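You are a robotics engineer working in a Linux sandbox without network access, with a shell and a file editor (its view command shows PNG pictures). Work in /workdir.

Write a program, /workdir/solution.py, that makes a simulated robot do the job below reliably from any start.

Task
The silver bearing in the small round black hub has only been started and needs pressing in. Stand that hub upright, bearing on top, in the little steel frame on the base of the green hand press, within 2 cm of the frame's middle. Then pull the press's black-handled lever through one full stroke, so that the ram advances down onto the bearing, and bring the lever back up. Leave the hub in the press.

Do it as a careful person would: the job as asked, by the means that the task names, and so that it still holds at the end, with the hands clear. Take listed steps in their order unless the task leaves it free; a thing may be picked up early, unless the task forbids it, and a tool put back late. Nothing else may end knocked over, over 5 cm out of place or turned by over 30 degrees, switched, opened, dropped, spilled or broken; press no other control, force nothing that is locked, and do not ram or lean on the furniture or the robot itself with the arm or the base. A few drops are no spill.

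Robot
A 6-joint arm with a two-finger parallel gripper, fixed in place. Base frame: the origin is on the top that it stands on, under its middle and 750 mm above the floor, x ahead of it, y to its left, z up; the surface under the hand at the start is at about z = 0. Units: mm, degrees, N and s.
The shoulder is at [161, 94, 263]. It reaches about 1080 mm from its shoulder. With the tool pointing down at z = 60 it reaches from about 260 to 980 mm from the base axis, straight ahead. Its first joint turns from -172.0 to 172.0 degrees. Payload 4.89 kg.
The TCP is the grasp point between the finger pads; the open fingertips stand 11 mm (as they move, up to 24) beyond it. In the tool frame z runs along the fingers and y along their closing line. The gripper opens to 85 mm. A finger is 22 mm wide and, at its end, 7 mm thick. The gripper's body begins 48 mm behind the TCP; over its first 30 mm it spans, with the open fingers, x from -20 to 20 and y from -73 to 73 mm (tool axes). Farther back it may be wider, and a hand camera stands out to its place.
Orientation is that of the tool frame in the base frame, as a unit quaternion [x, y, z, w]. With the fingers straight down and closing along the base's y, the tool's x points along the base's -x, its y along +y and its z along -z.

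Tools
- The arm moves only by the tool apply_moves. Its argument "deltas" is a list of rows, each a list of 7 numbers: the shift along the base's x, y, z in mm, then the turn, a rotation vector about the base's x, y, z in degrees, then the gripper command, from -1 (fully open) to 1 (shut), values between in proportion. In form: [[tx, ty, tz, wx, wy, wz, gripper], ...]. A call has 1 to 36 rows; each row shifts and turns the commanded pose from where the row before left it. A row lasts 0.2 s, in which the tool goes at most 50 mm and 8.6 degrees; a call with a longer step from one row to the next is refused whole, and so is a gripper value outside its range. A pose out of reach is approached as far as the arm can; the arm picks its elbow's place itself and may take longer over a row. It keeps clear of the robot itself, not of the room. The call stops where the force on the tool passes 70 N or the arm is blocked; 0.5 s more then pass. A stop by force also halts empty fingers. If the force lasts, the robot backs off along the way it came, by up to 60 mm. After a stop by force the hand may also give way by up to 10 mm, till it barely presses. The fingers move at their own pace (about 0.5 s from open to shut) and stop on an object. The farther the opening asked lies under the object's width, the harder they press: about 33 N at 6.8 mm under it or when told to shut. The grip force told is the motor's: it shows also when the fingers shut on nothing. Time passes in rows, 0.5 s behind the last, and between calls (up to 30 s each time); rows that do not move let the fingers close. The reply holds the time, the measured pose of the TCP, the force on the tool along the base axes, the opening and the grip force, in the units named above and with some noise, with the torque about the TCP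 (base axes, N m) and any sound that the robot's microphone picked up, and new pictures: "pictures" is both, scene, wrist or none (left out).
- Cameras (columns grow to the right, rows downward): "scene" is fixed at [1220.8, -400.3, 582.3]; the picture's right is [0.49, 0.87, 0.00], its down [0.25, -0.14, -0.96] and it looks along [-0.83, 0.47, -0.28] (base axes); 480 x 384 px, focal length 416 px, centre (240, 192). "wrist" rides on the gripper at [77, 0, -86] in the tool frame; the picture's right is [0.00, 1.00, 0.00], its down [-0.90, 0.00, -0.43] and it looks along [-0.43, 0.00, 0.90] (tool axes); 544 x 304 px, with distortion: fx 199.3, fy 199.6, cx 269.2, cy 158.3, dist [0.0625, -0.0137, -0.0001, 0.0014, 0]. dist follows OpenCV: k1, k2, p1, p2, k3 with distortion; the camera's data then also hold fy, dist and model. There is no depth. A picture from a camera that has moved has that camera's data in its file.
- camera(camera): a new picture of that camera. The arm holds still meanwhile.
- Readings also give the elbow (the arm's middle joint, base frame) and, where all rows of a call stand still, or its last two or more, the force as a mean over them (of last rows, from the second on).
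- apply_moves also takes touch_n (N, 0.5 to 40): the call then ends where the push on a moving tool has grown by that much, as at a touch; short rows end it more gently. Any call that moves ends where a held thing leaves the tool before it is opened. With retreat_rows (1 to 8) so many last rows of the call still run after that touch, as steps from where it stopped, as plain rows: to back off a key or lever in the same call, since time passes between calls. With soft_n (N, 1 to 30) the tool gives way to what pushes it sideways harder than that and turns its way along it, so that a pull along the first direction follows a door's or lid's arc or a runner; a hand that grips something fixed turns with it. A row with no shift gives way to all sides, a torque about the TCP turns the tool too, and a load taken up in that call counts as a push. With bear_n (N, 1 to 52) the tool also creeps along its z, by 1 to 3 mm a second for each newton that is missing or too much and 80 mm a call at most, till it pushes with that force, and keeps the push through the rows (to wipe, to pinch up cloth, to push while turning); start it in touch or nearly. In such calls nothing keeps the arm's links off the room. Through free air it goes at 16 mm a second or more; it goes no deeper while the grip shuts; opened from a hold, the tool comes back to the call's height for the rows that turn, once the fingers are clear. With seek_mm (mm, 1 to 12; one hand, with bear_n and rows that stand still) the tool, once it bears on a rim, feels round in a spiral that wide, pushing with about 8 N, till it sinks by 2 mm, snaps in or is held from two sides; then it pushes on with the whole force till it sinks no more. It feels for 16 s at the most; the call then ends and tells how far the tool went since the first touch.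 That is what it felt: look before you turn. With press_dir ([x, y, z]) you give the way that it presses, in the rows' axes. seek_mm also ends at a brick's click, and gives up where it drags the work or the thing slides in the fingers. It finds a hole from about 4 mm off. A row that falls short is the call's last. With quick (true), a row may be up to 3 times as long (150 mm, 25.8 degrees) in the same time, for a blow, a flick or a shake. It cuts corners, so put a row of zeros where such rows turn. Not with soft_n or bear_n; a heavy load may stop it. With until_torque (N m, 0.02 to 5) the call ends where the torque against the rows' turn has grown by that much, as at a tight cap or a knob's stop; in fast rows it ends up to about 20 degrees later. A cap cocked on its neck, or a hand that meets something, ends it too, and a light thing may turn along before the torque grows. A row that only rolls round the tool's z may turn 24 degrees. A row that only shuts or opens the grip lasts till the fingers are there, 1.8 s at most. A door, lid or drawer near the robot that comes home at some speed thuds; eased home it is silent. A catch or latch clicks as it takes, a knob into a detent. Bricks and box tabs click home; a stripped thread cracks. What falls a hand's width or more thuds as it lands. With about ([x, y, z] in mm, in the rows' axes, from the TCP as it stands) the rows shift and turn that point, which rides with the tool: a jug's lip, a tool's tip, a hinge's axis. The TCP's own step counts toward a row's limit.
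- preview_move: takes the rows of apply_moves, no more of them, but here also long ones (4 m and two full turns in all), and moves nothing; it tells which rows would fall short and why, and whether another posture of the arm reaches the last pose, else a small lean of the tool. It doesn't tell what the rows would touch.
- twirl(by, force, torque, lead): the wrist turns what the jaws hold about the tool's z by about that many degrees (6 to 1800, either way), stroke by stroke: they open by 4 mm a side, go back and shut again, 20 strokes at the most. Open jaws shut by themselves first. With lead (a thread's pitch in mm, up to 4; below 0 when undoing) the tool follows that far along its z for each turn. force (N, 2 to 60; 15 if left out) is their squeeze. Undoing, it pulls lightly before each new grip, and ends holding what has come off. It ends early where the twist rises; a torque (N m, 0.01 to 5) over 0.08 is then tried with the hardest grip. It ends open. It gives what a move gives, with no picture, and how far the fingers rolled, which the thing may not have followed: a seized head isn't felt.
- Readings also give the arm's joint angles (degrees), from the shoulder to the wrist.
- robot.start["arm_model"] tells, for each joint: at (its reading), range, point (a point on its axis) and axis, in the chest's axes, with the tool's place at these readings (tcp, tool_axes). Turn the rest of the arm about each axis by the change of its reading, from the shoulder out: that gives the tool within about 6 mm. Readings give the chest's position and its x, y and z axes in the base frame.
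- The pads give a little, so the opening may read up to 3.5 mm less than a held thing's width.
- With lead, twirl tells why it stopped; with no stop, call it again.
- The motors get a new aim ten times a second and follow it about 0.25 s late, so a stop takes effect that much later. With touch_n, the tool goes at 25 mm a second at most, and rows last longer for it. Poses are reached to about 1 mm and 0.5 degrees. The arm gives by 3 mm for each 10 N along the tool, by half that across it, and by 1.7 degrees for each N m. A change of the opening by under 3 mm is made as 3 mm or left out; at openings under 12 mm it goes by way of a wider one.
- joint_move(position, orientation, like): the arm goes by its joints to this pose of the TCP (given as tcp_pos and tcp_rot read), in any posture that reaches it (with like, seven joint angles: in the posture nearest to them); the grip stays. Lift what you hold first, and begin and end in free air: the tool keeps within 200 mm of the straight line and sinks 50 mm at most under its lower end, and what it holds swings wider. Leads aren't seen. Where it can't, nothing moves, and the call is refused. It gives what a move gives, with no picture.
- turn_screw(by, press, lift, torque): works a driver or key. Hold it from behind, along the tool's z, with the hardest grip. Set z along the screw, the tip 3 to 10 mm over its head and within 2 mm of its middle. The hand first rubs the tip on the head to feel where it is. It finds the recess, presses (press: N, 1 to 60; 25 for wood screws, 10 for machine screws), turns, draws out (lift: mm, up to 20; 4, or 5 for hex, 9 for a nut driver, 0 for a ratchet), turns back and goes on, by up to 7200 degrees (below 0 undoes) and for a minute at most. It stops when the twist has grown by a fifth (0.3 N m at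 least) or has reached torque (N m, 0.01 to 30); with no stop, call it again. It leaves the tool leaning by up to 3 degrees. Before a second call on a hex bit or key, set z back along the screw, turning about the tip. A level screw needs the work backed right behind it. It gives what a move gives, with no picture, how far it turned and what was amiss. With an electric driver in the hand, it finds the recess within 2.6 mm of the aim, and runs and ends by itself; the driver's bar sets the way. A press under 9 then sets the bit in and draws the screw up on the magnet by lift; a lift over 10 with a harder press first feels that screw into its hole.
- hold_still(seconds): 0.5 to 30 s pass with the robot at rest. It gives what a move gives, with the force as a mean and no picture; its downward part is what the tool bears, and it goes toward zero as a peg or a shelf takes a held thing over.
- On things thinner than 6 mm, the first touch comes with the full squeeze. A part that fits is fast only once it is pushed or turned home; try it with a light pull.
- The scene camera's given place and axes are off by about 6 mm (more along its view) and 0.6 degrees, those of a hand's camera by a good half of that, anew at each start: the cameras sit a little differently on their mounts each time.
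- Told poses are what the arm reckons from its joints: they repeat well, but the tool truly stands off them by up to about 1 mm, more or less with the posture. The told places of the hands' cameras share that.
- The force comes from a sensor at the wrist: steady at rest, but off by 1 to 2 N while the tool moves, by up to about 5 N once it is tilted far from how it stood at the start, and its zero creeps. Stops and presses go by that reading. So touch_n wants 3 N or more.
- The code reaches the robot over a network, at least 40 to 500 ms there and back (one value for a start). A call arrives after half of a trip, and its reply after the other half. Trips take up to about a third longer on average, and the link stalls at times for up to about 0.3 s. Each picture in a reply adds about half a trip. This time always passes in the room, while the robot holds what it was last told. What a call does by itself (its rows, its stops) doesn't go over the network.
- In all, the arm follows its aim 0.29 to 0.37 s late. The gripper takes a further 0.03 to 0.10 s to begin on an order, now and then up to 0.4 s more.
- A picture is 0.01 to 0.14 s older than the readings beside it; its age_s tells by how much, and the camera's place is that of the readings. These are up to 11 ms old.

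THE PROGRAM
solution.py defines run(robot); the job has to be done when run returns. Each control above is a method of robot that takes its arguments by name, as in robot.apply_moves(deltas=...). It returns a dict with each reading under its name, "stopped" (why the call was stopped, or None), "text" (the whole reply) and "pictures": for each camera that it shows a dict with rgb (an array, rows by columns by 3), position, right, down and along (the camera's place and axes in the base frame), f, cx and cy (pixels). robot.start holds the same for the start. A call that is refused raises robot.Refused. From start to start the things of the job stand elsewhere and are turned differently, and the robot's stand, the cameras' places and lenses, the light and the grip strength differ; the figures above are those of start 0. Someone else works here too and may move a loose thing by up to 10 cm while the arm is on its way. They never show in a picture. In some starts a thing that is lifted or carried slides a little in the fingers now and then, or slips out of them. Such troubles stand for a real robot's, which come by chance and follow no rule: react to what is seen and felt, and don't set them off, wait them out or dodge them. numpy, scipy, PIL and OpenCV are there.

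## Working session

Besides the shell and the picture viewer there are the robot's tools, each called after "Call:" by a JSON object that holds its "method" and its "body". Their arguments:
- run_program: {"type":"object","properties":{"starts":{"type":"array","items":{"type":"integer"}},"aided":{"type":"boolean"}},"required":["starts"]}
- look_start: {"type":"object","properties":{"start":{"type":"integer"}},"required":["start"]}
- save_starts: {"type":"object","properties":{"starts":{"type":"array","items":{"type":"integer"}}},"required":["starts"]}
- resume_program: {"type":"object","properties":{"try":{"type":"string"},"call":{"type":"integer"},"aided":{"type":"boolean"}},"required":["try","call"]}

Start 0 reads:
time_s: 0.0
tcp_pos: [434.8, -207.6, 569.6]
tcp_rot: [0.0, 1.0, 0.0, 0.001]
ft_force: [0.0, 0.0, 0.0]
torque: [0.0, 0.0, 0.0]
gripper_width: 85.0
grip_force: 0.0
joint angles: [-47.2, -8.6, 0.0, 79.5, 71.0, 90.0, -47.2]
elbow: [21.9, 51.2, 682.8]
chest position: [-0.1, -0.2, 263.0]
chest axes: [[1.0, 0.0, 0.0], [0.0, 1.0, 0.0], [0.0, 0.0, 1.0]]
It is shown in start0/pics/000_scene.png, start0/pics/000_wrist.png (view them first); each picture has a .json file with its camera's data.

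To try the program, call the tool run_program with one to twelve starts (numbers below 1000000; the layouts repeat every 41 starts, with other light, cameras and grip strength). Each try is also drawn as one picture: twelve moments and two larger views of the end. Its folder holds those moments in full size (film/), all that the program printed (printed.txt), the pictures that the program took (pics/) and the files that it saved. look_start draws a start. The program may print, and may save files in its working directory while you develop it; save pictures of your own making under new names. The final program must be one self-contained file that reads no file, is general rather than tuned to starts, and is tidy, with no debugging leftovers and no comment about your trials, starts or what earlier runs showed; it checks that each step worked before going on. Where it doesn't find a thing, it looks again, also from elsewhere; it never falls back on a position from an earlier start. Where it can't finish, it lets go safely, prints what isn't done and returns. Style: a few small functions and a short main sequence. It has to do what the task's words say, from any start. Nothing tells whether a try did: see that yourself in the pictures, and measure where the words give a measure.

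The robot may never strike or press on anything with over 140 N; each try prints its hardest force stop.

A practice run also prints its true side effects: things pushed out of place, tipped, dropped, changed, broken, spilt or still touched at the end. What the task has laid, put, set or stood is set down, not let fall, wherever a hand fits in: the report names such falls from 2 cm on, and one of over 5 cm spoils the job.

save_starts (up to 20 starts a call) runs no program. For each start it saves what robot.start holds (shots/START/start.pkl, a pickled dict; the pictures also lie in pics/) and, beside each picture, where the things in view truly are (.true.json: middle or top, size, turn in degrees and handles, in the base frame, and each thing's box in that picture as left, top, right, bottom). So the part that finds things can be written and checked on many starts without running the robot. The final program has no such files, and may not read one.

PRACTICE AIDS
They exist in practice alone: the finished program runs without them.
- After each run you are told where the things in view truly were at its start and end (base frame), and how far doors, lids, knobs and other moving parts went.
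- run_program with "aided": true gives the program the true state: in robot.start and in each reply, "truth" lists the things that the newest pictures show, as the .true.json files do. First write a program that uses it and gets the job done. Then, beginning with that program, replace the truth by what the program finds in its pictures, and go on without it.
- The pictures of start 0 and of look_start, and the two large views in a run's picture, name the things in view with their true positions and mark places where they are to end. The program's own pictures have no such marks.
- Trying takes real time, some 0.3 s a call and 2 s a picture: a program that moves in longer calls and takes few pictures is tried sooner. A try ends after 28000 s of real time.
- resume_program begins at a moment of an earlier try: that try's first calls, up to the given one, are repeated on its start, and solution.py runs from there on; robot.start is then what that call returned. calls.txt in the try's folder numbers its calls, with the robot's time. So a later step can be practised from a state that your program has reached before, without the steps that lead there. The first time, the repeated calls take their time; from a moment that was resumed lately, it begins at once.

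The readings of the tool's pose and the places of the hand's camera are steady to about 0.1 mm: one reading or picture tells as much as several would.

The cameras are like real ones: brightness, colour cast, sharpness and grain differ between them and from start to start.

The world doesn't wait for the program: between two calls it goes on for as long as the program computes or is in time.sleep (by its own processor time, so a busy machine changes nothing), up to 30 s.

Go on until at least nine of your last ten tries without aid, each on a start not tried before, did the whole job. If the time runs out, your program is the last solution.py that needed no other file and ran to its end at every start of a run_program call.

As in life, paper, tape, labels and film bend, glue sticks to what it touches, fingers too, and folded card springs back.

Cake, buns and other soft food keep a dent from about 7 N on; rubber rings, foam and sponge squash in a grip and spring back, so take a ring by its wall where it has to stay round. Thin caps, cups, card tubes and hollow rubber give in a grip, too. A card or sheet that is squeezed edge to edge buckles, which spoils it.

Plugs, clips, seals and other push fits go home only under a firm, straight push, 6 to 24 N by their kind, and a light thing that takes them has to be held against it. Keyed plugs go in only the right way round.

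```bash
cd /workdir; ls -laR . | head -50; cat start0/pics/*.json; nproc; free -g; python3 -c "import cv2, scipy, numpy; print(cv2.__version__, scipy.__version__, numpy.__version__)"; pip list 2>/dev/null
```

```text
.:
total 16
drwxr-xr-x  4 agent agent 4096 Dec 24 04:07 .
drwxr-xr-x 22 root  root  4096 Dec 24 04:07 ..
drwxr-xr-x  2 agent agent 4096 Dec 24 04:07 pics
drwxr-xr-x  3 agent agent 4096 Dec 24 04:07 start0

./pics:
total 8
drwxr-xr-x 2 agent agent 4096 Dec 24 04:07 .
drwxr-xr-x 4 agent agent 4096 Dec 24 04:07 ..

./start0:
total 12
drwxr-xr-x 3 agent agent 4096 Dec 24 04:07 .
drwxr-xr-x 4 agent agent 4096 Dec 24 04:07 ..
drwxr-xr-x 2 agent agent 4096 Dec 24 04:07 pics

./start0/pics:
total 592
drwxr-xr-x 2 agent agent   4096 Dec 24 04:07 .
drwxr-xr-x 3 agent agent   4096 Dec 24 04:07 ..
-rw-r--r-- 1 agent agent    196 Jan  1  1970 000_scene.json
-rw-r--r-- 1 agent agent 325853 Jan  1  1970 000_scene.png
-rw-r--r-- 1 agent agent    273 Jan  1  1970 000_wrist.json
-rw-r--r-- 1 agent agent 261927 Jan  1  1970 000_wrist.png
{"position": [1220.8, -400.3, 582.3], "right": [0.4929, 0.8701, 0.0], "down": [0.2477, -0.1403, -0.9586], "along": [-0.8341, 0.4725, -0.2847], "f": 416.3, "cx": 240.0, "cy": 192.0, "age_s": 0.049}{"position": [358.2, -207.9, 656.4], "right": [0.0001, 1.0, -0.0018], "down": [0.9017, 0.0006, 0.4324], "along": [0.4324, -0.0016, -0.9017], "f": 199.3, "cx": 269.2, "cy": 158.3, "fy": 199.6, "dist": [0.0625, -0.0137, -0.0001, 0.0014, 0], "model": "radial", "age_s": 0.042}2
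               total        used        free      shared  buff/cache   available
Mem:               3           0           3           0           0           3
Swap:              0           0           0
4.12.0 1.16.1 2.3.5
```

View /workdir/start0/pics/000_scene.png

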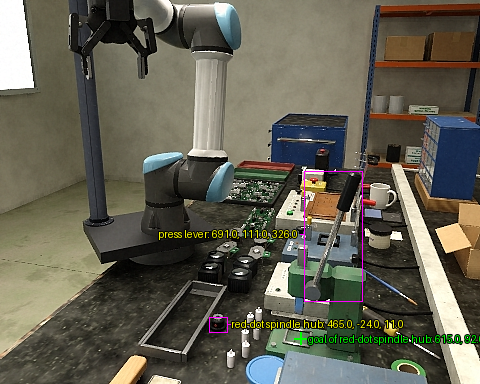

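View /workdir/start0/pics/000_wrist.png

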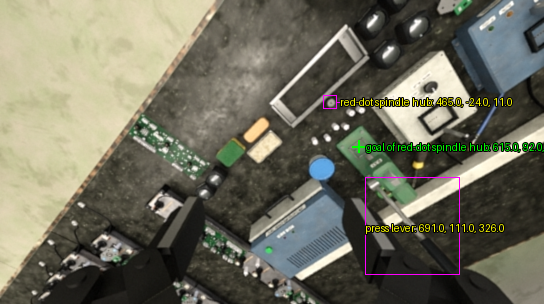

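Call:
{"method": "save_starts", "body": {"starts": [0,1,2,3,4,5,6,7,8,9,10,11,12,13,14,15,16,17,18,19]}}

```text
shots/0: start.pkl, pics/000_scene.true.json, pics/000_wrist.true.json
shots/1: start.pkl, pics/000_scene.true.json, pics/000_wrist.true.json
shots/2: start.pkl, pics/000_scene.true.json, pics/000_wrist.true.json
shots/3: start.pkl, pics/000_scene.true.json, pics/000_wrist.true.json
shots/4: start.pkl, pics/000_scene.true.json, pics/000_wrist.true.json
shots/5: start.pkl, pics/000_scene.true.json, pics/000_wrist.true.json
shots/6: start.pkl, pics/000_scene.true.json, pics/000_wrist.true.json
shots/7: start.pkl, pics/000_scene.true.json, pics/000_wrist.true.json
shots/8: start.pkl, pics/000_scene.true.json, pics/000_wrist.true.json
shots/9: start.pkl, pics/000_scene.true.json, pics/000_wrist.true.json
shots/10: start.pkl, pics/000_scene.true.json, pics/000_wrist.true.json
shots/11: start.pkl, pics/000_scene.true.json, pics/000_wrist.true.json
shots/12: start.pkl, pics/000_scene.true.json, pics/000_wrist.true.json
shots/13: start.pkl, pics/000_scene.true.json, pics/000_wrist.true.json
shots/14: start.pkl, pics/000_scene.true.json, pics/000_wrist.true.json
shots/15: start.pkl, pics/000_scene.true.json, pics/000_wrist.true.json
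shots/16: start.pkl, pics/000_scene.true.json, pics/000_wrist.true.json
shots/17: start.pkl, pics/000_scene.true.json, pics/000_wrist.true.json
shots/18: start.pkl, pics/000_scene.true.json, pics/000_wrist.true.json
shots/19: start.pkl, pics/000_scene.true.json, pics/000_wrist.true.json
```

```bash
cd /workdir; ls -R shots/0; cat shots/0/pics/*.true.json; python3 -c "
import pickle
d=pickle.load(open('shots/0/start.pkl','rb'))
for k,v in d.items():
    if k!='pictures': print(k,v)
print({k:(v if k!='rgb' else v.shape) for k,v in d['pictures']['wrist'].items()})
"
```

```text
shots/0:
pics
start.pkl

shots/0/pics:
000_scene.json
000_scene.png
000_scene.true.json
000_wrist.json
000_wrist.png
000_wrist.true.json
{"time_s": 0.0, "things": [{"name": "red-dot spindle hub", "centre": [465.0, -24.0, 11.0], "size": [40.0, 40.0, 22.0], "yaw": -136.0, "tilt": 0, "foot_top_z": [0.0, 22.0], "box": [209, 317, 227, 332]}, {"name": "press anvil", "top": [615.0, 92.0, 25.0], "size": [45.0, 45.0], "yaw": -45.0}, {"name": "press lever", "centre": [691.0, 111.0, 326.0], "handles": [[699.0, 120.0, 373.0]], "moves": "turns", "axis": [0.71, -0.71, 0.0], "pivot": [663.0, 83.0, 168.0], "now": -0.0, "shut_open": [0.0, 110.0], "box": [304, 171, 362, 301]}]}{"time_s": 0.0, "things": [{"name": "red-dot spindle hub", "centre": [465.0, -24.0, 11.0], "size": [40.0, 40.0, 22.0], "yaw": -136.0, "tilt": 0, "foot_top_z": [0.0, 22.0], "box": [323, 95, 336, 108]}, {"name": "press anvil", "top": [615.0, 92.0, 25.0], "size": [45.0, 45.0], "yaw": -45.0}, {"name": "press lever", "centre": [691.0, 111.0, 326.0], "handles": [[699.0, 120.0, 373.0]], "moves": "turns", "axis": [0.71, -0.71, 0.0], "pivot": [663.0, 83.0, 168.0], "now": -0.0, "shut_open": [0.0, 110.0], "box": [365, 177, 459, 274]}]}stopped None
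text time_s: 0.0
tcp_pos: [434.8, -207.6, 569.6]
tcp_rot: [0.0, 1.0, 0.0, 0.001]
ft_force: [0.0, 0.0, 0.0]
torque: [0.0, 0.0, 0.0]
gripper_width: 85.0
grip_force: 0.0
joint angles: [-47.2, -8.6, 0.0, 79.5, 71.0, 90.0, -47.2]
elbow: [21.9, 51.2, 682.8]
chest position: [-0.1, -0.2, 263.0]
chest axes: [[1.0, 0.0, 0.0], [0.0, 1.0, 0.0], [0.0, 0.0, 1.0]]
time_s 0.0
tcp_pos [434.8, -207.6, 569.6]
tcp_rot [0.0, 1.0, 0.0, 0.001]
ft_force [0.0, 0.0, 0.0]
torque [0.0, 0.0, 0.0]
gripper_width 85.0
grip_force 0.0
joint angles [-47.2, -8.6, 0.0, 79.5, 71.0, 90.0, -47.2]
elbow [21.9, 51.2, 682.8]
chest position [-0.1, -0.2, 263.0]
chest axes [[1.0, 0.0, 0.0], [0.0, 1.0, 0.0], [0.0, 0.0, 1.0]]
arm_model {'at': [-47.2, -8.61, 0.0, 79.5, 70.96, 89.97, -47.23], 'range': [[-170.0, 170.0], [-95.0, 112.0], [0.0, 0.0], [2.0, 164.0], [-66.0, 273.0], [-170.0, 170.0], [-175.0, 175.0]], 'point': [[60.0, 0.0, 0.0], [161.3, 93.8, 0.0], [161.3, 93.8, 0.0], [21.9, 51.5, 420.2], [273.6, -220.3, 548.6], [366.7, -134.1, 548.6], [434.8, -207.5, 448.7]], 'axis': [[0.0, 0.0, 1.0], [0.7338, 0.6794, 0.0], [0.0, 0.0, 0.0], [0.7338, 0.6794, 0.0], [-0.7338, -0.6794, 0.0], [-0.6794, 0.7338, -0.0011], [0.0011, -0.0005, -1.0]], 'slides': [False, False, False, False, False, False, False], 'tcp': [434.9, -207.6, 306.6], 'tool_axes': [[-1.0, -0.0005, -0.0011], [-0.0005, 1.0, -0.0005], [0.0011, -0.0005, -1.0]]}
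{'position': array([ 358.2, -207.9,  656.4]), 'right': array([ 1.0e-04,  1.0e+00, -1.8e-03]), 'down': array([9.017e-01, 6.000e-04, 4.324e-01]), 'along': array([ 0.4324, -0.0016, -0.9017]), 'f': 199.3, 'cx': 269.2, 'cy': 158.3, 'fy': 199.6, 'dist': array([ 0.0625, -0.0137, -0.0001,  0.0014,  0.    ]), 'model': 'radial', 'age_s': 0.042, 'rgb': (304, 544, 3)}
```

Call:
{"method": "save_starts", "body": {"starts": [20,21,22,23,24,25,26,27,28,29]}}

```text
shots/20: start.pkl, pics/000_scene.true.json, pics/000_wrist.true.json
shots/21: start.pkl, pics/000_scene.true.json, pics/000_wrist.true.json
shots/22: start.pkl, pics/000_scene.true.json, pics/000_wrist.true.json
shots/23: start.pkl, pics/000_scene.true.json, pics/000_wrist.true.json
shots/24: start.pkl, pics/000_scene.true.json, pics/000_wrist.true.json
shots/25: start.pkl, pics/000_scene.true.json, pics/000_wrist.true.json
shots/26: start.pkl, pics/000_scene.true.json, pics/000_wrist.true.json
shots/27: start.pkl, pics/000_scene.true.json, pics/000_wrist.true.json
shots/28: start.pkl, pics/000_scene.true.json, pics/000_wrist.true.json
shots/29: start.pkl, pics/000_scene.true.json, pics/000_wrist.true.json
```

```bash
cd /workdir; cat > summ.py <<'E'
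import pickle,json,glob,sys,numpy as np
for s in sorted(int(p.split('/')[1]) for p in glob.glob('shots/*')):
    d=pickle.load(open(f'shots/{s}/start.pkl','rb'))
    th={}
    vis={}
    for c in ('scene','wrist'):
        for t in json.load(open(f'shots/{s}/pics/000_{c}.true.json'))['things']:
            th[t['name']]=t; vis.setdefault(t['name'],'');vis[t['name']]+=c[0]
    print(s,d['tcp_pos'],d['tcp_rot'],d['chest position'],d['pictures']['scene']['position'],d['pictures']['wrist']['f'],d['pictures']['wrist']['rgb'].shape,d['pictures']['scene']['rgb'].shape)
    for n,t in th.items():
        print('    ',vis[n],{k:v for k,v in t.items() if k not in('box','moves')})
E
python3 summ.py
```

```text
0 [434.8, -207.6, 569.6] [0.0, 1.0, 0.0, 0.001] [-0.1, -0.2, 263.0] [1220.8 -400.3  582.3] 199.3 (304, 544, 3) (384, 480, 3)
     sw {'name': 'red-dot spindle hub', 'centre': [465.0, -24.0, 11.0], 'size': [40.0, 40.0, 22.0], 'yaw': -136.0, 'tilt': 0, 'foot_top_z': [0.0, 22.0]}
     sw {'name': 'press anvil', 'top': [615.0, 92.0, 25.0], 'size': [45.0, 45.0], 'yaw': -45.0}
     sw {'name': 'press lever', 'centre': [691.0, 111.0, 326.0], 'handles': [[699.0, 120.0, 373.0]], 'axis': [0.71, -0.71, 0.0], 'pivot': [663.0, 83.0, 168.0], 'now': -0.0, 'shut_open': [0.0, 110.0]}
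1 [199.5, -449.5, 562.8] [0.0, 1.0, 0.0, -0.002] [0.0, -0.1, 262.9] [ -143.  -1012.9   546.7] 199.3 (304, 544, 3) (384, 480, 3)
     sw {'name': 'red-dot spindle hub', 'centre': [338.0, -399.0, 11.0], 'size': [40.0, 40.0, 22.0], 'yaw': 83.0, 'tilt': 0, 'foot_top_z': [0.0, 22.0]}
     sw {'name': 'press anvil', 'top': [500.0, -370.0, 25.0], 'size': [45.0, 45.0], 'yaw': -90.0}
     sw {'name': 'press lever', 'centre': [567.0, -410.0, 326.0], 'handles': [[579.0, -410.0, 373.0]], 'axis': [0.0, -1.0, 0.0], 'pivot': [528.0, -410.0, 168.0], 'now': -0.0, 'shut_open': [0.0, 110.0]}
2 [328.3, 328.7, 588.8] [0.0, 1.0, 0.001, 0.0] [0.0, 0.2, 263.1] [1193.4 -312.   640.4] 199.3 (304, 544, 3) (384, 480, 3)
     sw {'name': 'red-dot spindle hub', 'centre': [491.0, 24.0, 11.0], 'size': [40.0, 40.0, 22.0], 'yaw': -45.0, 'tilt': 0, 'foot_top_z': [0.0, 22.0]}
     sw {'name': 'press anvil', 'top': [615.0, 92.0, 25.0], 'size': [45.0, 45.0], 'yaw': -45.0}
     sw {'name': 'press lever', 'centre': [691.0, 112.0, 326.0], 'handles': [[699.0, 120.0, 373.0]], 'axis': [0.71, -0.71, 0.0], 'pivot': [663.0, 84.0, 168.0], 'now': -0.0, 'shut_open': [0.0, 110.0]}
3 [138.5, -410.5, 526.1] [0.001, 1.0, 0.0, 0.0] [-0.3, -0.2, 263.0] [   47.2 -1151.5   492.4] 199.3 (304, 544, 3) (384, 480, 3)
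     sw {'name': 'red-dot spindle hub', 'centre': [310.0, -410.0, 11.0], 'size': [40.0, 40.0, 22.0], 'yaw': -90.0, 'tilt': 0, 'foot_top_z': [0.0, 22.0]}
     sw {'name': 'press anvil', 'top': [500.0, -370.0, 25.0], 'size': [45.0, 45.0], 'yaw': -90.0}
     sw {'name': 'press lever', 'centre': [567.0, -410.0, 326.0], 'handles': [[579.0, -410.0, 373.0]], 'axis': [0.0, -1.0, 0.0], 'pivot': [528.0, -410.0, 168.0], 'now': -0.0, 'shut_open': [0.0, 110.0]}
4 [394.0, 264.0, 563.2] [0.0, 1.0, 0.0, 0.0] [-0.1, 0.1, 262.8] [ 806.2 -746.5  488.9] 199.3 (304, 544, 3) (384, 480, 3)
     sw {'name': 'red-dot spindle hub', 'centre': [488.0, 21.0, 11.0], 'size': [40.0, 40.0, 22.0], 'yaw': -45.0, 'tilt': 0, 'foot_top_z': [0.0, 22.0]}
     sw {'name': 'press anvil', 'top': [615.0, 92.0, 25.0], 'size': [45.0, 45.0], 'yaw': -45.0}
     sw {'name': 'press lever', 'centre': [691.0, 111.0, 326.0], 'handles': [[699.0, 120.0, 373.0]], 'axis': [0.71, -0.71, 0.0], 'pivot': [663.0, 83.0, 168.0], 'now': -0.0, 'shut_open': [0.0, 110.0]}
5 [321.6, -326.4, 533.4] [-0.003, 1.0, -0.001, -0.001] [-0.1, 0.0, 263.0] [ 945.6 -941.8  519. ] 199.3 (304, 544, 3) (384, 480, 3)
     sw {'name': 'red-dot spindle hub', 'centre': [392.0, -272.0, 11.0], 'size': [40.0, 40.0, 22.0], 'yaw': 43.0, 'tilt': 0, 'foot_top_z': [0.0, 22.0]}
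     sw {'name': 'press anvil', 'top': [686.0, -49.0, 25.0], 'size': [45.0, 45.0], 'yaw': -45.0}
     sw {'name': 'press lever', 'centre': [762.0, -30.0, 326.0], 'handles': [[770.0, -22.0, 373.0]], 'axis': [0.71, -0.71, 0.0], 'pivot': [734.0, -58.0, 168.0], 'now': -0.0, 'shut_open': [0.0, 110.0]}
6 [397.3, -293.2, 571.5] [-0.001, 1.0, 0.0, 0.0] [0.0, 0.1, 263.0] [ 644.3 -847.5  502.5] 199.3 (304, 544, 3) (384, 480, 3)
     sw {'name': 'red-dot spindle hub', 'centre': [436.0, 76.0, 11.0], 'size': [40.0, 40.0, 22.0], 'yaw': 135.0, 'tilt': 0, 'foot_top_z': [0.0, 22.0]}
     sw {'name': 'press anvil', 'top': [615.0, 92.0, 25.0], 'size': [45.0, 45.0], 'yaw': -45.0}
     sw {'name': 'press lever', 'centre': [691.0, 111.0, 326.0], 'handles': [[699.0, 120.0, 373.0]], 'axis': [0.71, -0.71, 0.0], 'pivot': [663.0, 83.0, 168.0], 'now': -0.0, 'shut_open': [0.0, 110.0]}
7 [131.8, -448.2, 586.7] [0.0, 1.0, 0.001, -0.001] [-0.2, -0.1, 263.0] [  -45.8 -1044.9   628.9] 199.3 (304, 544, 3) (384, 480, 3)
     sw {'name': 'red-dot spindle hub', 'centre': [310.0, -258.0, 11.0], 'size': [40.0, 40.0, 22.0], 'yaw': -174.0, 'tilt': 0, 'foot_top_z': [0.0, 22.0]}
     sw {'name': 'press anvil', 'top': [500.0, -370.0, 25.0], 'size': [45.0, 45.0], 'yaw': -90.0}
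     sw {'name': 'press lever', 'centre': [567.0, -410.0, 326.0], 'handles': [[579.0, -410.0, 373.0]], 'axis': [0.0, -1.0, 0.0], 'pivot': [528.0, -410.0, 168.0], 'now': -0.0, 'shut_open': [0.0, 110.0]}
8 [470.2, 57.5, 577.4] [0.0, 1.0, -0.001, 0.0] [0.0, 0.0, 263.0] [ 972.7 -615.8  532. ] 199.3 (304, 544, 3) (384, 480, 3)
     sw {'name': 'red-dot spindle hub', 'centre': [539.0, 139.0, 11.0], 'size': [40.0, 40.0, 22.0], 'yaw': -130.0, 'tilt': 0, 'foot_top_z': [0.0, 22.0]}
     sw {'name': 'press anvil', 'top': [615.0, 92.0, 25.0], 'size': [45.0, 45.0], 'yaw': -45.0}
     sw {'name': 'press lever', 'centre': [691.0, 112.0, 326.0], 'handles': [[699.0, 120.0, 373.0]], 'axis': [0.71, -0.71, 0.0], 'pivot': [663.0, 84.0, 168.0], 'now': -0.0, 'shut_open': [0.0, 110.0]}
     sw {'name': 'press ram', 'centre': [615.0, 92.0, 165.0], 'axis': [0.0, 0.0, -1.0], 'now': 0.0, 'shut_open': [0.0, 50.0]}
9 [219.0, -420.5, 554.7] [0.001, 1.0, 0.0, 0.0] [0.0, 0.2, 262.9] [ 958.1 -949.1  469.5] 199.3 (304, 544, 3) (384, 480, 3)
     sw {'name': 'red-dot spindle hub', 'centre': [319.0, -330.0, 11.0], 'size': [40.0, 40.0, 22.0], 'yaw': -90.0, 'tilt': 0, 'foot_top_z': [0.0, 22.0]}
     sw {'name': 'press anvil', 'top': [500.0, -370.0, 25.0], 'size': [45.0, 45.0], 'yaw': -90.0}
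     sw {'name': 'press lever', 'centre': [567.0, -410.0, 326.0], 'handles': [[579.0, -410.0, 373.0]], 'axis': [0.0, -1.0, 0.0], 'pivot': [528.0, -410.0, 168.0], 'now': -0.0, 'shut_open': [0.0, 110.0]}
10 [66.0, -427.7, 604.9] [0.0, 1.0, 0.0, 0.0] [-0.0, 0.0, 262.9] [  460.3 -1170.2   596.1] 199.3 (304, 544, 3) (384, 480, 3)
     sw {'name': 'red-dot spindle hub', 'centre': [311.0, -310.0, 11.0], 'size': [40.0, 40.0, 22.0], 'yaw': -172.0, 'tilt': 0, 'foot_top_z': [0.0, 22.0]}
     sw {'name': 'press anvil', 'top': [500.0, -370.0, 25.0], 'size': [45.0, 45.0], 'yaw': -90.0}
     sw {'name': 'press lever', 'centre': [567.0, -410.0, 326.0], 'handles': [[579.0, -410.0, 373.0]], 'axis': [0.0, -1.0, 0.0], 'pivot': [528.0, -410.0, 168.0], 'now': -0.0, 'shut_open': [0.0, 110.0]}
11 [435.8, 144.1, 569.7] [0.0, 1.0, 0.0, 0.0] [0.1, 0.0, 263.1] [ 215.2 -627.6  653.9] 199.3 (304, 544, 3) (384, 480, 3)
     sw {'name': 'red-dot spindle hub', 'centre': [545.0, 128.0, 11.0], 'size': [40.0, 40.0, 22.0], 'yaw': 142.0, 'tilt': 0, 'foot_top_z': [0.0, 22.0]}
     sw {'name': 'press anvil', 'top': [615.0, 92.0, 25.0], 'size': [45.0, 45.0], 'yaw': -45.0}
     sw {'name': 'press lever', 'centre': [691.0, 111.0, 326.0], 'handles': [[699.0, 120.0, 373.0]], 'axis': [0.71, -0.71, 0.0], 'pivot': [663.0, 83.0, 168.0], 'now': -0.0, 'shut_open': [0.0, 110.0]}
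     sw {'name': 'press ram', 'centre': [615.0, 92.0, 165.0], 'axis': [0.0, 0.0, -1.0], 'now': 0.0, 'shut_open': [0.0, 50.0]}
12 [153.6, -457.1, 566.7] [0.0, 1.0, 0.0, 0.0] [-0.1, 0.1, 262.9] [-390.2 -632.5  601.2] 199.3 (304, 544, 3) (384, 480, 3)
     sw {'name': 'red-dot spindle hub', 'centre': [418.0, -366.0, 11.0], 'size': [40.0, 40.0, 22.0], 'yaw': -83.0, 'tilt': 0, 'foot_top_z': [0.0, 22.0]}
     sw {'name': 'press anvil', 'top': [500.0, -370.0, 25.0], 'size': [45.0, 45.0], 'yaw': -90.0}
     sw {'name': 'press lever', 'centre': [567.0, -410.0, 326.0], 'handles': [[579.0, -410.0, 373.0]], 'axis': [0.0, -1.0, 0.0], 'pivot': [528.0, -410.0, 168.0], 'now': -0.0, 'shut_open': [0.0, 110.0]}
13 [387.9, 23.2, 610.4] [0.0, 1.0, -0.001, 0.001] [0.0, -0.2, 263.0] [901.8 446.  531.7] 199.3 (304, 544, 3) (384, 480, 3)
     sw {'name': 'red-dot spindle hub', 'centre': [317.0, -358.0, 11.0], 'size': [40.0, 40.0, 22.0], 'yaw': 7.0, 'tilt': 0, 'foot_top_z': [0.0, 22.0]}
     sw {'name': 'press anvil', 'top': [500.0, -370.0, 25.0], 'size': [45.0, 45.0], 'yaw': -90.0}
     sw {'name': 'press lever', 'centre': [567.0, -410.0, 326.0], 'handles': [[579.0, -410.0, 373.0]], 'axis': [0.0, -1.0, 0.0], 'pivot': [528.0, -410.0, 168.0], 'now': -0.0, 'shut_open': [0.0, 110.0]}
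14 [471.9, -36.8, 526.9] [-0.001, 1.0, -0.001, -0.002] [0.2, -0.1, 262.9] [1212.5 -432.7  555.3] 199.3 (304, 544, 3) (384, 480, 3)
     sw {'name': 'red-dot spindle hub', 'centre': [470.0, -26.0, 11.0], 'size': [40.0, 40.0, 22.0], 'yaw': 53.0, 'tilt': 0, 'foot_top_z': [0.0, 22.0]}
     sw {'name': 'press anvil', 'top': [615.0, 92.0, 25.0], 'size': [45.0, 45.0], 'yaw': -45.0}
     sw {'name': 'press lever', 'centre': [691.0, 112.0, 326.0], 'handles': [[699.0, 120.0, 373.0]], 'axis': [0.71, -0.71, 0.0], 'pivot': [663.0, 84.0, 168.0], 'now': -0.0, 'shut_open': [0.0, 110.0]}
     sw {'name': 'press ram', 'centre': [615.0, 92.0, 165.0], 'axis': [0.0, 0.0, -1.0], 'now': 0.0, 'shut_open': [0.0, 50.0]}
15 [476.2, -167.7, 534.4] [0.0, 1.0, 0.001, 0.001] [-0.0, -0.1, 262.8] [-668.6 -894.   581.3] 199.3 (304, 544, 3) (384, 480, 3)
     sw {'name': 'red-dot spindle hub', 'centre': [350.0, -533.0, 11.0], 'size': [40.0, 40.0, 22.0], 'yaw': 178.0, 'tilt': 0, 'foot_top_z': [0.0, 22.0]}
     sw {'name': 'press anvil', 'top': [500.0, -370.0, 25.0], 'size': [45.0, 45.0], 'yaw': -90.0}
     sw {'name': 'press lever', 'centre': [567.0, -410.0, 326.0], 'handles': [[579.0, -410.0, 373.0]], 'axis': [0.0, -1.0, 0.0], 'pivot': [528.0, -410.0, 168.0], 'now': -0.0, 'shut_open': [0.0, 110.0]}
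     sw {'name': 'press ram', 'centre': [500.0, -370.0, 165.0], 'axis': [0.0, 0.0, -1.0], 'now': 0.0, 'shut_open': [0.0, 50.0]}
16 [450.6, -248.3, 552.4] [0.0, 1.0, 0.0, 0.001] [-0.0, -0.0, 263.0] [-381.3 -717.1  609.7] 199.3 (304, 544, 3) (384, 480, 3)
     sw {'name': 'red-dot spindle hub', 'centre': [311.0, -330.0, 11.0], 'size': [40.0, 40.0, 22.0], 'yaw': -90.0, 'tilt': 0, 'foot_top_z': [0.0, 22.0]}
     sw {'name': 'press anvil', 'top': [500.0, -370.0, 25.0], 'size': [45.0, 45.0], 'yaw': -90.0}
     sw {'name': 'press lever', 'centre': [567.0, -410.0, 326.0], 'handles': [[579.0, -410.0, 373.0]], 'axis': [0.0, -1.0, 0.0], 'pivot': [528.0, -410.0, 168.0], 'now': -0.0, 'shut_open': [0.0, 110.0]}
     sw {'name': 'press ram', 'centre': [500.0, -370.0, 165.0], 'axis': [0.0, 0.0, -1.0], 'now': 0.0, 'shut_open': [0.0, 50.0]}
17 [326.9, -209.5, 611.0] [0.003, 1.0, 0.002, 0.0] [-0.0, -0.0, 263.1] [ 651.3 -851.2  536.6] 199.3 (304, 544, 3) (384, 480, 3)
     sw {'name': 'red-dot spindle hub', 'centre': [511.0, 7.0, 11.0], 'size': [40.0, 40.0, 22.0], 'yaw': -135.0, 'tilt': 0, 'foot_top_z': [0.0, 22.0]}
     sw {'name': 'press anvil', 'top': [615.0, 92.0, 25.0], 'size': [45.0, 45.0], 'yaw': -45.0}
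     sw {'name': 'press lever', 'centre': [691.0, 112.0, 326.0], 'handles': [[699.0, 120.0, 373.0]], 'axis': [0.71, -0.71, 0.0], 'pivot': [663.0, 84.0, 168.0], 'now': -0.0, 'shut_open': [0.0, 110.0]}
18 [324.9, -212.6, 592.8] [-0.001, 1.0, 0.0, 0.0] [-0.0, -0.1, 262.9] [  24.  -907.4  545.8] 199.3 (304, 544, 3) (384, 480, 3)
     sw {'name': 'red-dot spindle hub', 'centre': [373.0, -228.0, 11.0], 'size': [40.0, 40.0, 22.0], 'yaw': 138.0, 'tilt': 0, 'foot_top_z': [0.0, 22.0]}
     sw {'name': 'press anvil', 'top': [686.0, -49.0, 25.0], 'size': [45.0, 45.0], 'yaw': -45.0}
     sw {'name': 'press lever', 'centre': [762.0, -30.0, 326.0], 'handles': [[770.0, -21.0, 373.0]], 'axis': [0.71, -0.71, 0.0], 'pivot': [734.0, -58.0, 168.0], 'now': -0.0, 'shut_open': [0.0, 110.0]}
19 [177.8, -345.2, 599.1] [0.0, 1.0, 0.0, 0.0] [0.0, -0.1, 262.9] [  -33.2 -1040.8   623.2] 199.3 (304, 544, 3) (384, 480, 3)
     sw {'name': 'red-dot spindle hub', 'centre': [357.0, -511.0, 11.0], 'size': [40.0, 40.0, 22.0], 'yaw': 93.0, 'tilt': 0, 'foot_top_z': [0.0, 22.0]}
     sw {'name': 'press anvil', 'top': [500.0, -370.0, 25.0], 'size': [45.0, 45.0], 'yaw': -90.0}
     sw {'name': 'press lever', 'centre': [567.0, -410.0, 326.0], 'handles': [[579.0, -410.0, 373.0]], 'axis': [0.0, -1.0, 0.0], 'pivot': [528.0, -410.0, 168.0], 'now': -0.0, 'shut_open': [0.0, 110.0]}
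20 [466.1, -84.0, 581.2] [0.0, 1.0, 0.0, 0.001] [0.1, -0.1, 262.9] [-169.7 -969.5  493.9] 199.3 (304, 544, 3) (384, 480, 3)
     sw {'name': 'red-dot spindle hub', 'centre': [367.0, -252.0, 11.0], 'size': [40.0, 40.0, 22.0], 'yaw': 4.0, 'tilt': 0, 'foot_top_z': [0.0, 22.0]}
     sw {'name': 'press anvil', 'top': [500.0, -370.0, 25.0], 'size': [45.0, 45.0], 'yaw': -90.0}
     sw {'name': 'press lever', 'centre': [567.0, -410.0, 326.0], 'handles': [[579.0, -410.0, 373.0]], 'axis': [0.0, -1.0, 0.0], 'pivot': [528.0, -410.0, 168.0], 'now': -0.0, 'shut_open': [0.0, 110.0]}
21 [106.3, -504.9, 517.8] [0.0, 1.0, 0.0, 0.0] [-0.0, 0.1, 263.1] [997.6 140.1 615.2] 199.3 (304, 544, 3) (384, 480, 3)
     sw {'name': 'red-dot spindle hub', 'centre': [317.0, -330.0, 11.0], 'size': [40.0, 40.0, 22.0], 'yaw': -90.0, 'tilt': 0, 'foot_top_z': [0.0, 22.0]}
     sw {'name': 'press anvil', 'top': [500.0, -370.0, 25.0], 'size': [45.0, 45.0], 'yaw': -90.0}
     sw {'name': 'press lever', 'centre': [567.0, -410.0, 326.0], 'handles': [[579.0, -410.0, 373.0]], 'axis': [0.0, -1.0, 0.0], 'pivot': [528.0, -410.0, 168.0], 'now': -0.0, 'shut_open': [0.0, 110.0]}
22 [454.9, -250.4, 549.9] [0.0, 1.0, 0.0, 0.0] [-0.2, 0.0, 263.3] [1083.9   75.7  631.9] 199.3 (304, 544, 3) (384, 480, 3)
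     sw {'name': 'red-dot spindle hub', 'centre': [549.0, -297.0, 11.0], 'size': [40.0, 40.0, 22.0], 'yaw': -6.0, 'tilt': 0, 'foot_top_z': [0.0, 22.0]}
     sw {'name': 'press anvil', 'top': [500.0, -370.0, 25.0], 'size': [45.0, 45.0], 'yaw': -90.0}
     sw {'name': 'press lever', 'centre': [567.0, -410.0, 326.0], 'handles': [[579.0, -410.0, 373.0]], 'axis': [0.0, -1.0, 0.0], 'pivot': [528.0, -410.0, 168.0], 'now': -0.0, 'shut_open': [0.0, 110.0]}
     sw {'name': 'press ram', 'centre': [500.0, -370.0, 165.0], 'axis': [0.0, 0.0, -1.0], 'now': 0.0, 'shut_open': [0.0, 50.0]}
23 [480.0, 11.9, 575.9] [0.0, 1.0, 0.0, -0.001] [-0.1, 0.1, 262.9] [  269.9 -1146.8   515.8] 199.3 (304, 544, 3) (384, 480, 3)
     sw {'name': 'red-dot spindle hub', 'centre': [311.0, -330.0, 11.0], 'size': [40.0, 40.0, 22.0], 'yaw': -90.0, 'tilt': 0, 'foot_top_z': [0.0, 22.0]}
     sw {'name': 'press anvil', 'top': [500.0, -370.0, 25.0], 'size': [45.0, 45.0], 'yaw': -90.0}
     sw {'name': 'press lever', 'centre': [567.0, -410.0, 326.0], 'handles': [[579.0, -410.0, 373.0]], 'axis': [0.0, -1.0, 0.0], 'pivot': [528.0, -410.0, 168.0], 'now': -0.0, 'shut_open': [0.0, 110.0]}
     sw {'name': 'motor clamp pads', 'centre': [602.0, 110.0, 168.0], 'axis': [1.0, 0.0, -0.09], 'now': -0.0, 'shut_open': [0.0, 4.0]}
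     sw {'name': 'motor clamp', 'centre': [617.0, 110.0, 163.0], 'handles': [[640.0, 110.0, 192.0]], 'axis': [0.0, 1.0, 0.0], 'pivot': [605.0, 110.0, 92.0], 'now': 95.0, 'shut_open': [0.0, 95.0]}
24 [165.8, -444.2, 548.8] [-0.001, 1.0, 0.0, 0.0] [0.1, 0.0, 263.0] [  488.5 -1145.6   578.5] 199.3 (304, 544, 3) (384, 480, 3)
     sw {'name': 'red-dot spindle hub', 'centre': [310.0, -244.0, 11.0], 'size': [40.0, 40.0, 22.0], 'yaw': 83.0, 'tilt': 0, 'foot_top_z': [0.0, 22.0]}
     sw {'name': 'press anvil', 'top': [500.0, -370.0, 25.0], 'size': [45.0, 45.0], 'yaw': -90.0}
     sw {'name': 'press lever', 'centre': [567.0, -410.0, 326.0], 'handles': [[579.0, -410.0, 373.0]], 'axis': [0.0, -1.0, 0.0], 'pivot': [528.0, -410.0, 168.0], 'now': -0.0, 'shut_open': [0.0, 110.0]}
25 [409.5, -205.5, 518.7] [0.001, 1.0, -0.001, -0.001] [0.1, -0.1, 263.0] [-389.8 -590.8  636.7] 199.3 (304, 544, 3) (384, 480, 3)
     sw {'name': 'red-dot spindle hub', 'centre': [343.0, -396.0, 11.0], 'size': [40.0, 40.0, 22.0], 'yaw': 174.0, 'tilt': 0, 'foot_top_z': [0.0, 22.0]}
     sw {'name': 'press anvil', 'top': [500.0, -370.0, 25.0], 'size': [45.0, 45.0], 'yaw': -90.0}
     sw {'name': 'press lever', 'centre': [567.0, -410.0, 326.0], 'handles': [[579.0, -410.0, 373.0]], 'axis': [0.0, -1.0, 0.0], 'pivot': [528.0, -410.0, 168.0], 'now': -0.0, 'shut_open': [0.0, 110.0]}
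     sw {'name': 'press ram', 'centre': [500.0, -370.0, 165.0], 'axis': [0.0, 0.0, -1.0], 'now': 0.0, 'shut_open': [0.0, 50.0]}
26 [123.0, -511.4, 515.2] [-0.001, 1.0, 0.0, 0.0] [-0.1, 0.1, 263.0] [954.4 256.4 466.1] 199.3 (304, 544, 3) (384, 480, 3)
     sw {'name': 'red-dot spindle hub', 'centre': [328.0, -325.0, 11.0], 'size': [40.0, 40.0, 22.0], 'yaw': -88.0, 'tilt': 0, 'foot_top_z': [0.0, 22.0]}
     sw {'name': 'press anvil', 'top': [500.0, -370.0, 25.0], 'size': [45.0, 45.0], 'yaw': -90.0}
     sw {'name': 'press lever', 'centre': [567.0, -410.0, 326.0], 'handles': [[579.0, -410.0, 373.0]], 'axis': [0.0, -1.0, 0.0], 'pivot': [528.0, -410.0, 168.0], 'now': -0.0, 'shut_open': [0.0, 110.0]}
27 [466.0, 91.1, 552.6] [-0.001, 1.0, -0.002, 0.002] [-0.1, 0.1, 262.7] [1386.3  -20.   501.2] 199.3 (304, 544, 3) (384, 480, 3)
     sw {'name': 'red-dot spindle hub', 'centre': [389.0, -239.0, 11.0], 'size': [40.0, 40.0, 22.0], 'yaw': 52.0, 'tilt': 0, 'foot_top_z': [0.0, 22.0]}
     sw {'name': 'press anvil', 'top': [686.0, -49.0, 25.0], 'size': [45.0, 45.0], 'yaw': -45.0}
     sw {'name': 'press lever', 'centre': [762.0, -30.0, 326.0], 'handles': [[770.0, -21.0, 373.0]], 'axis': [0.71, -0.71, 0.0], 'pivot': [734.0, -58.0, 168.0], 'now': -0.0, 'shut_open': [0.0, 110.0]}
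28 [477.5, -43.7, 551.9] [0.0, 1.0, 0.002, 0.0] [0.1, -0.1, 262.9] [716.2 848.4 442.8] 199.3 (304, 544, 3) (384, 480, 3)
     sw {'name': 'red-dot spindle hub', 'centre': [422.0, 20.0, 11.0], 'size': [40.0, 40.0, 22.0], 'yaw': -42.0, 'tilt': 0, 'foot_top_z': [0.0, 22.0]}
     sw {'name': 'press anvil', 'top': [615.0, 92.0, 25.0], 'size': [45.0, 45.0], 'yaw': -45.0}
     sw {'name': 'press lever', 'centre': [691.0, 111.0, 326.0], 'handles': [[699.0, 120.0, 373.0]], 'axis': [0.71, -0.71, 0.0], 'pivot': [663.0, 83.0, 168.0], 'now': -0.0, 'shut_open': [0.0, 110.0]}
     sw {'name': 'press ram', 'centre': [615.0, 92.0, 165.0], 'axis': [0.0, 0.0, -1.0], 'now': 0.0, 'shut_open': [0.0, 50.0]}
29 [471.3, 51.0, 553.5] [0.0, 1.0, 0.0, 0.0] [0.1, -0.1, 263.1] [-784.  -521.4  545.9] 199.3 (304, 544, 3) (384, 480, 3)
     sw {'name': 'red-dot spindle hub', 'centre': [441.0, -297.0, 11.0], 'size': [40.0, 40.0, 22.0], 'yaw': 179.0, 'tilt': 0, 'foot_top_z': [0.0, 22.0]}
     sw {'name': 'press anvil', 'top': [500.0, -370.0, 25.0], 'size': [45.0, 45.0], 'yaw': -90.0}
     sw {'name': 'press lever', 'centre': [567.0, -410.0, 326.0], 'handles': [[579.0, -410.0, 373.0]], 'axis': [0.0, -1.0, 0.0], 'pivot': [528.0, -410.0, 168.0], 'now': -0.0, 'shut_open': [0.0, 110.0]}
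     sw {'name': 'motor clamp pads', 'centre': [602.0, 110.0, 168.0], 'axis': [1.0, 0.0, -0.09], 'now': -0.0, 'shut_open': [0.0, 4.0]}
     sw {'name': 'motor clamp', 'centre': [617.0, 110.0, 163.0], 'handles': [[640.0, 110.0, 192.0]], 'axis': [0.0, 1.0, 0.0], 'pivot': [605.0, 110.0, 92.0], 'now': 95.0, 'shut_open': [0.0, 95.0]}
     sw {'name': 'motor clamp catch', 'centre': [470.0, 110.0, 107.0], 'handles': [[465.0, 110.0, 117.0]], 'axis': [-1.0, 0.0, 0.0], 'now': -0.0, 'shut_open': [0.0, 9.0]}
```

```bash
cd /workdir; mkdir -p tmp; cat > mont.py <<'E'
import sys,cv2,numpy as np
def mont(files,out,cols,scale=1.0):
    ims=[cv2.imread(f) if isinstance(f,str) else f for f in files]
    ims=[cv2.resize(i,None,fx=scale,fy=scale,interpolation=cv2.INTER_CUBIC if scale>1 else cv2.INTER_AREA) for i in ims]
    h=max(i.shape[0] for i in ims);w=max(i.shape[1] for i in ims)
    rows=(len(ims)+cols-1)//cols
    M=np.zeros((rows*h,cols*w,3),np.uint8)
    for k,i in enumerate(ims):
        M[k//cols*h:k//cols*h+i.shape[0],k%cols*w:k%cols*w+i.shape[1]]=i
    cv2.imwrite(out,M)
if __name__=='__main__':
    mont(sys.argv[4:],sys.argv[1],int(sys.argv[2]),float(sys.argv[3]))
E
python3 mont.py tmp/a.jpg 4 1 $(for s in 1 2 4 5 8 11 12 13 15 22 28 29; do echo shots/$s/pics/000_scene.png; done)
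python3 mont.py tmp/b.jpg 3 1.15 $(for s in 1 2 4 5 8 11 12 13 15 22 28 29; do echo shots/$s/pics/000_wrist.png; done)
```

```text
(no output)
```

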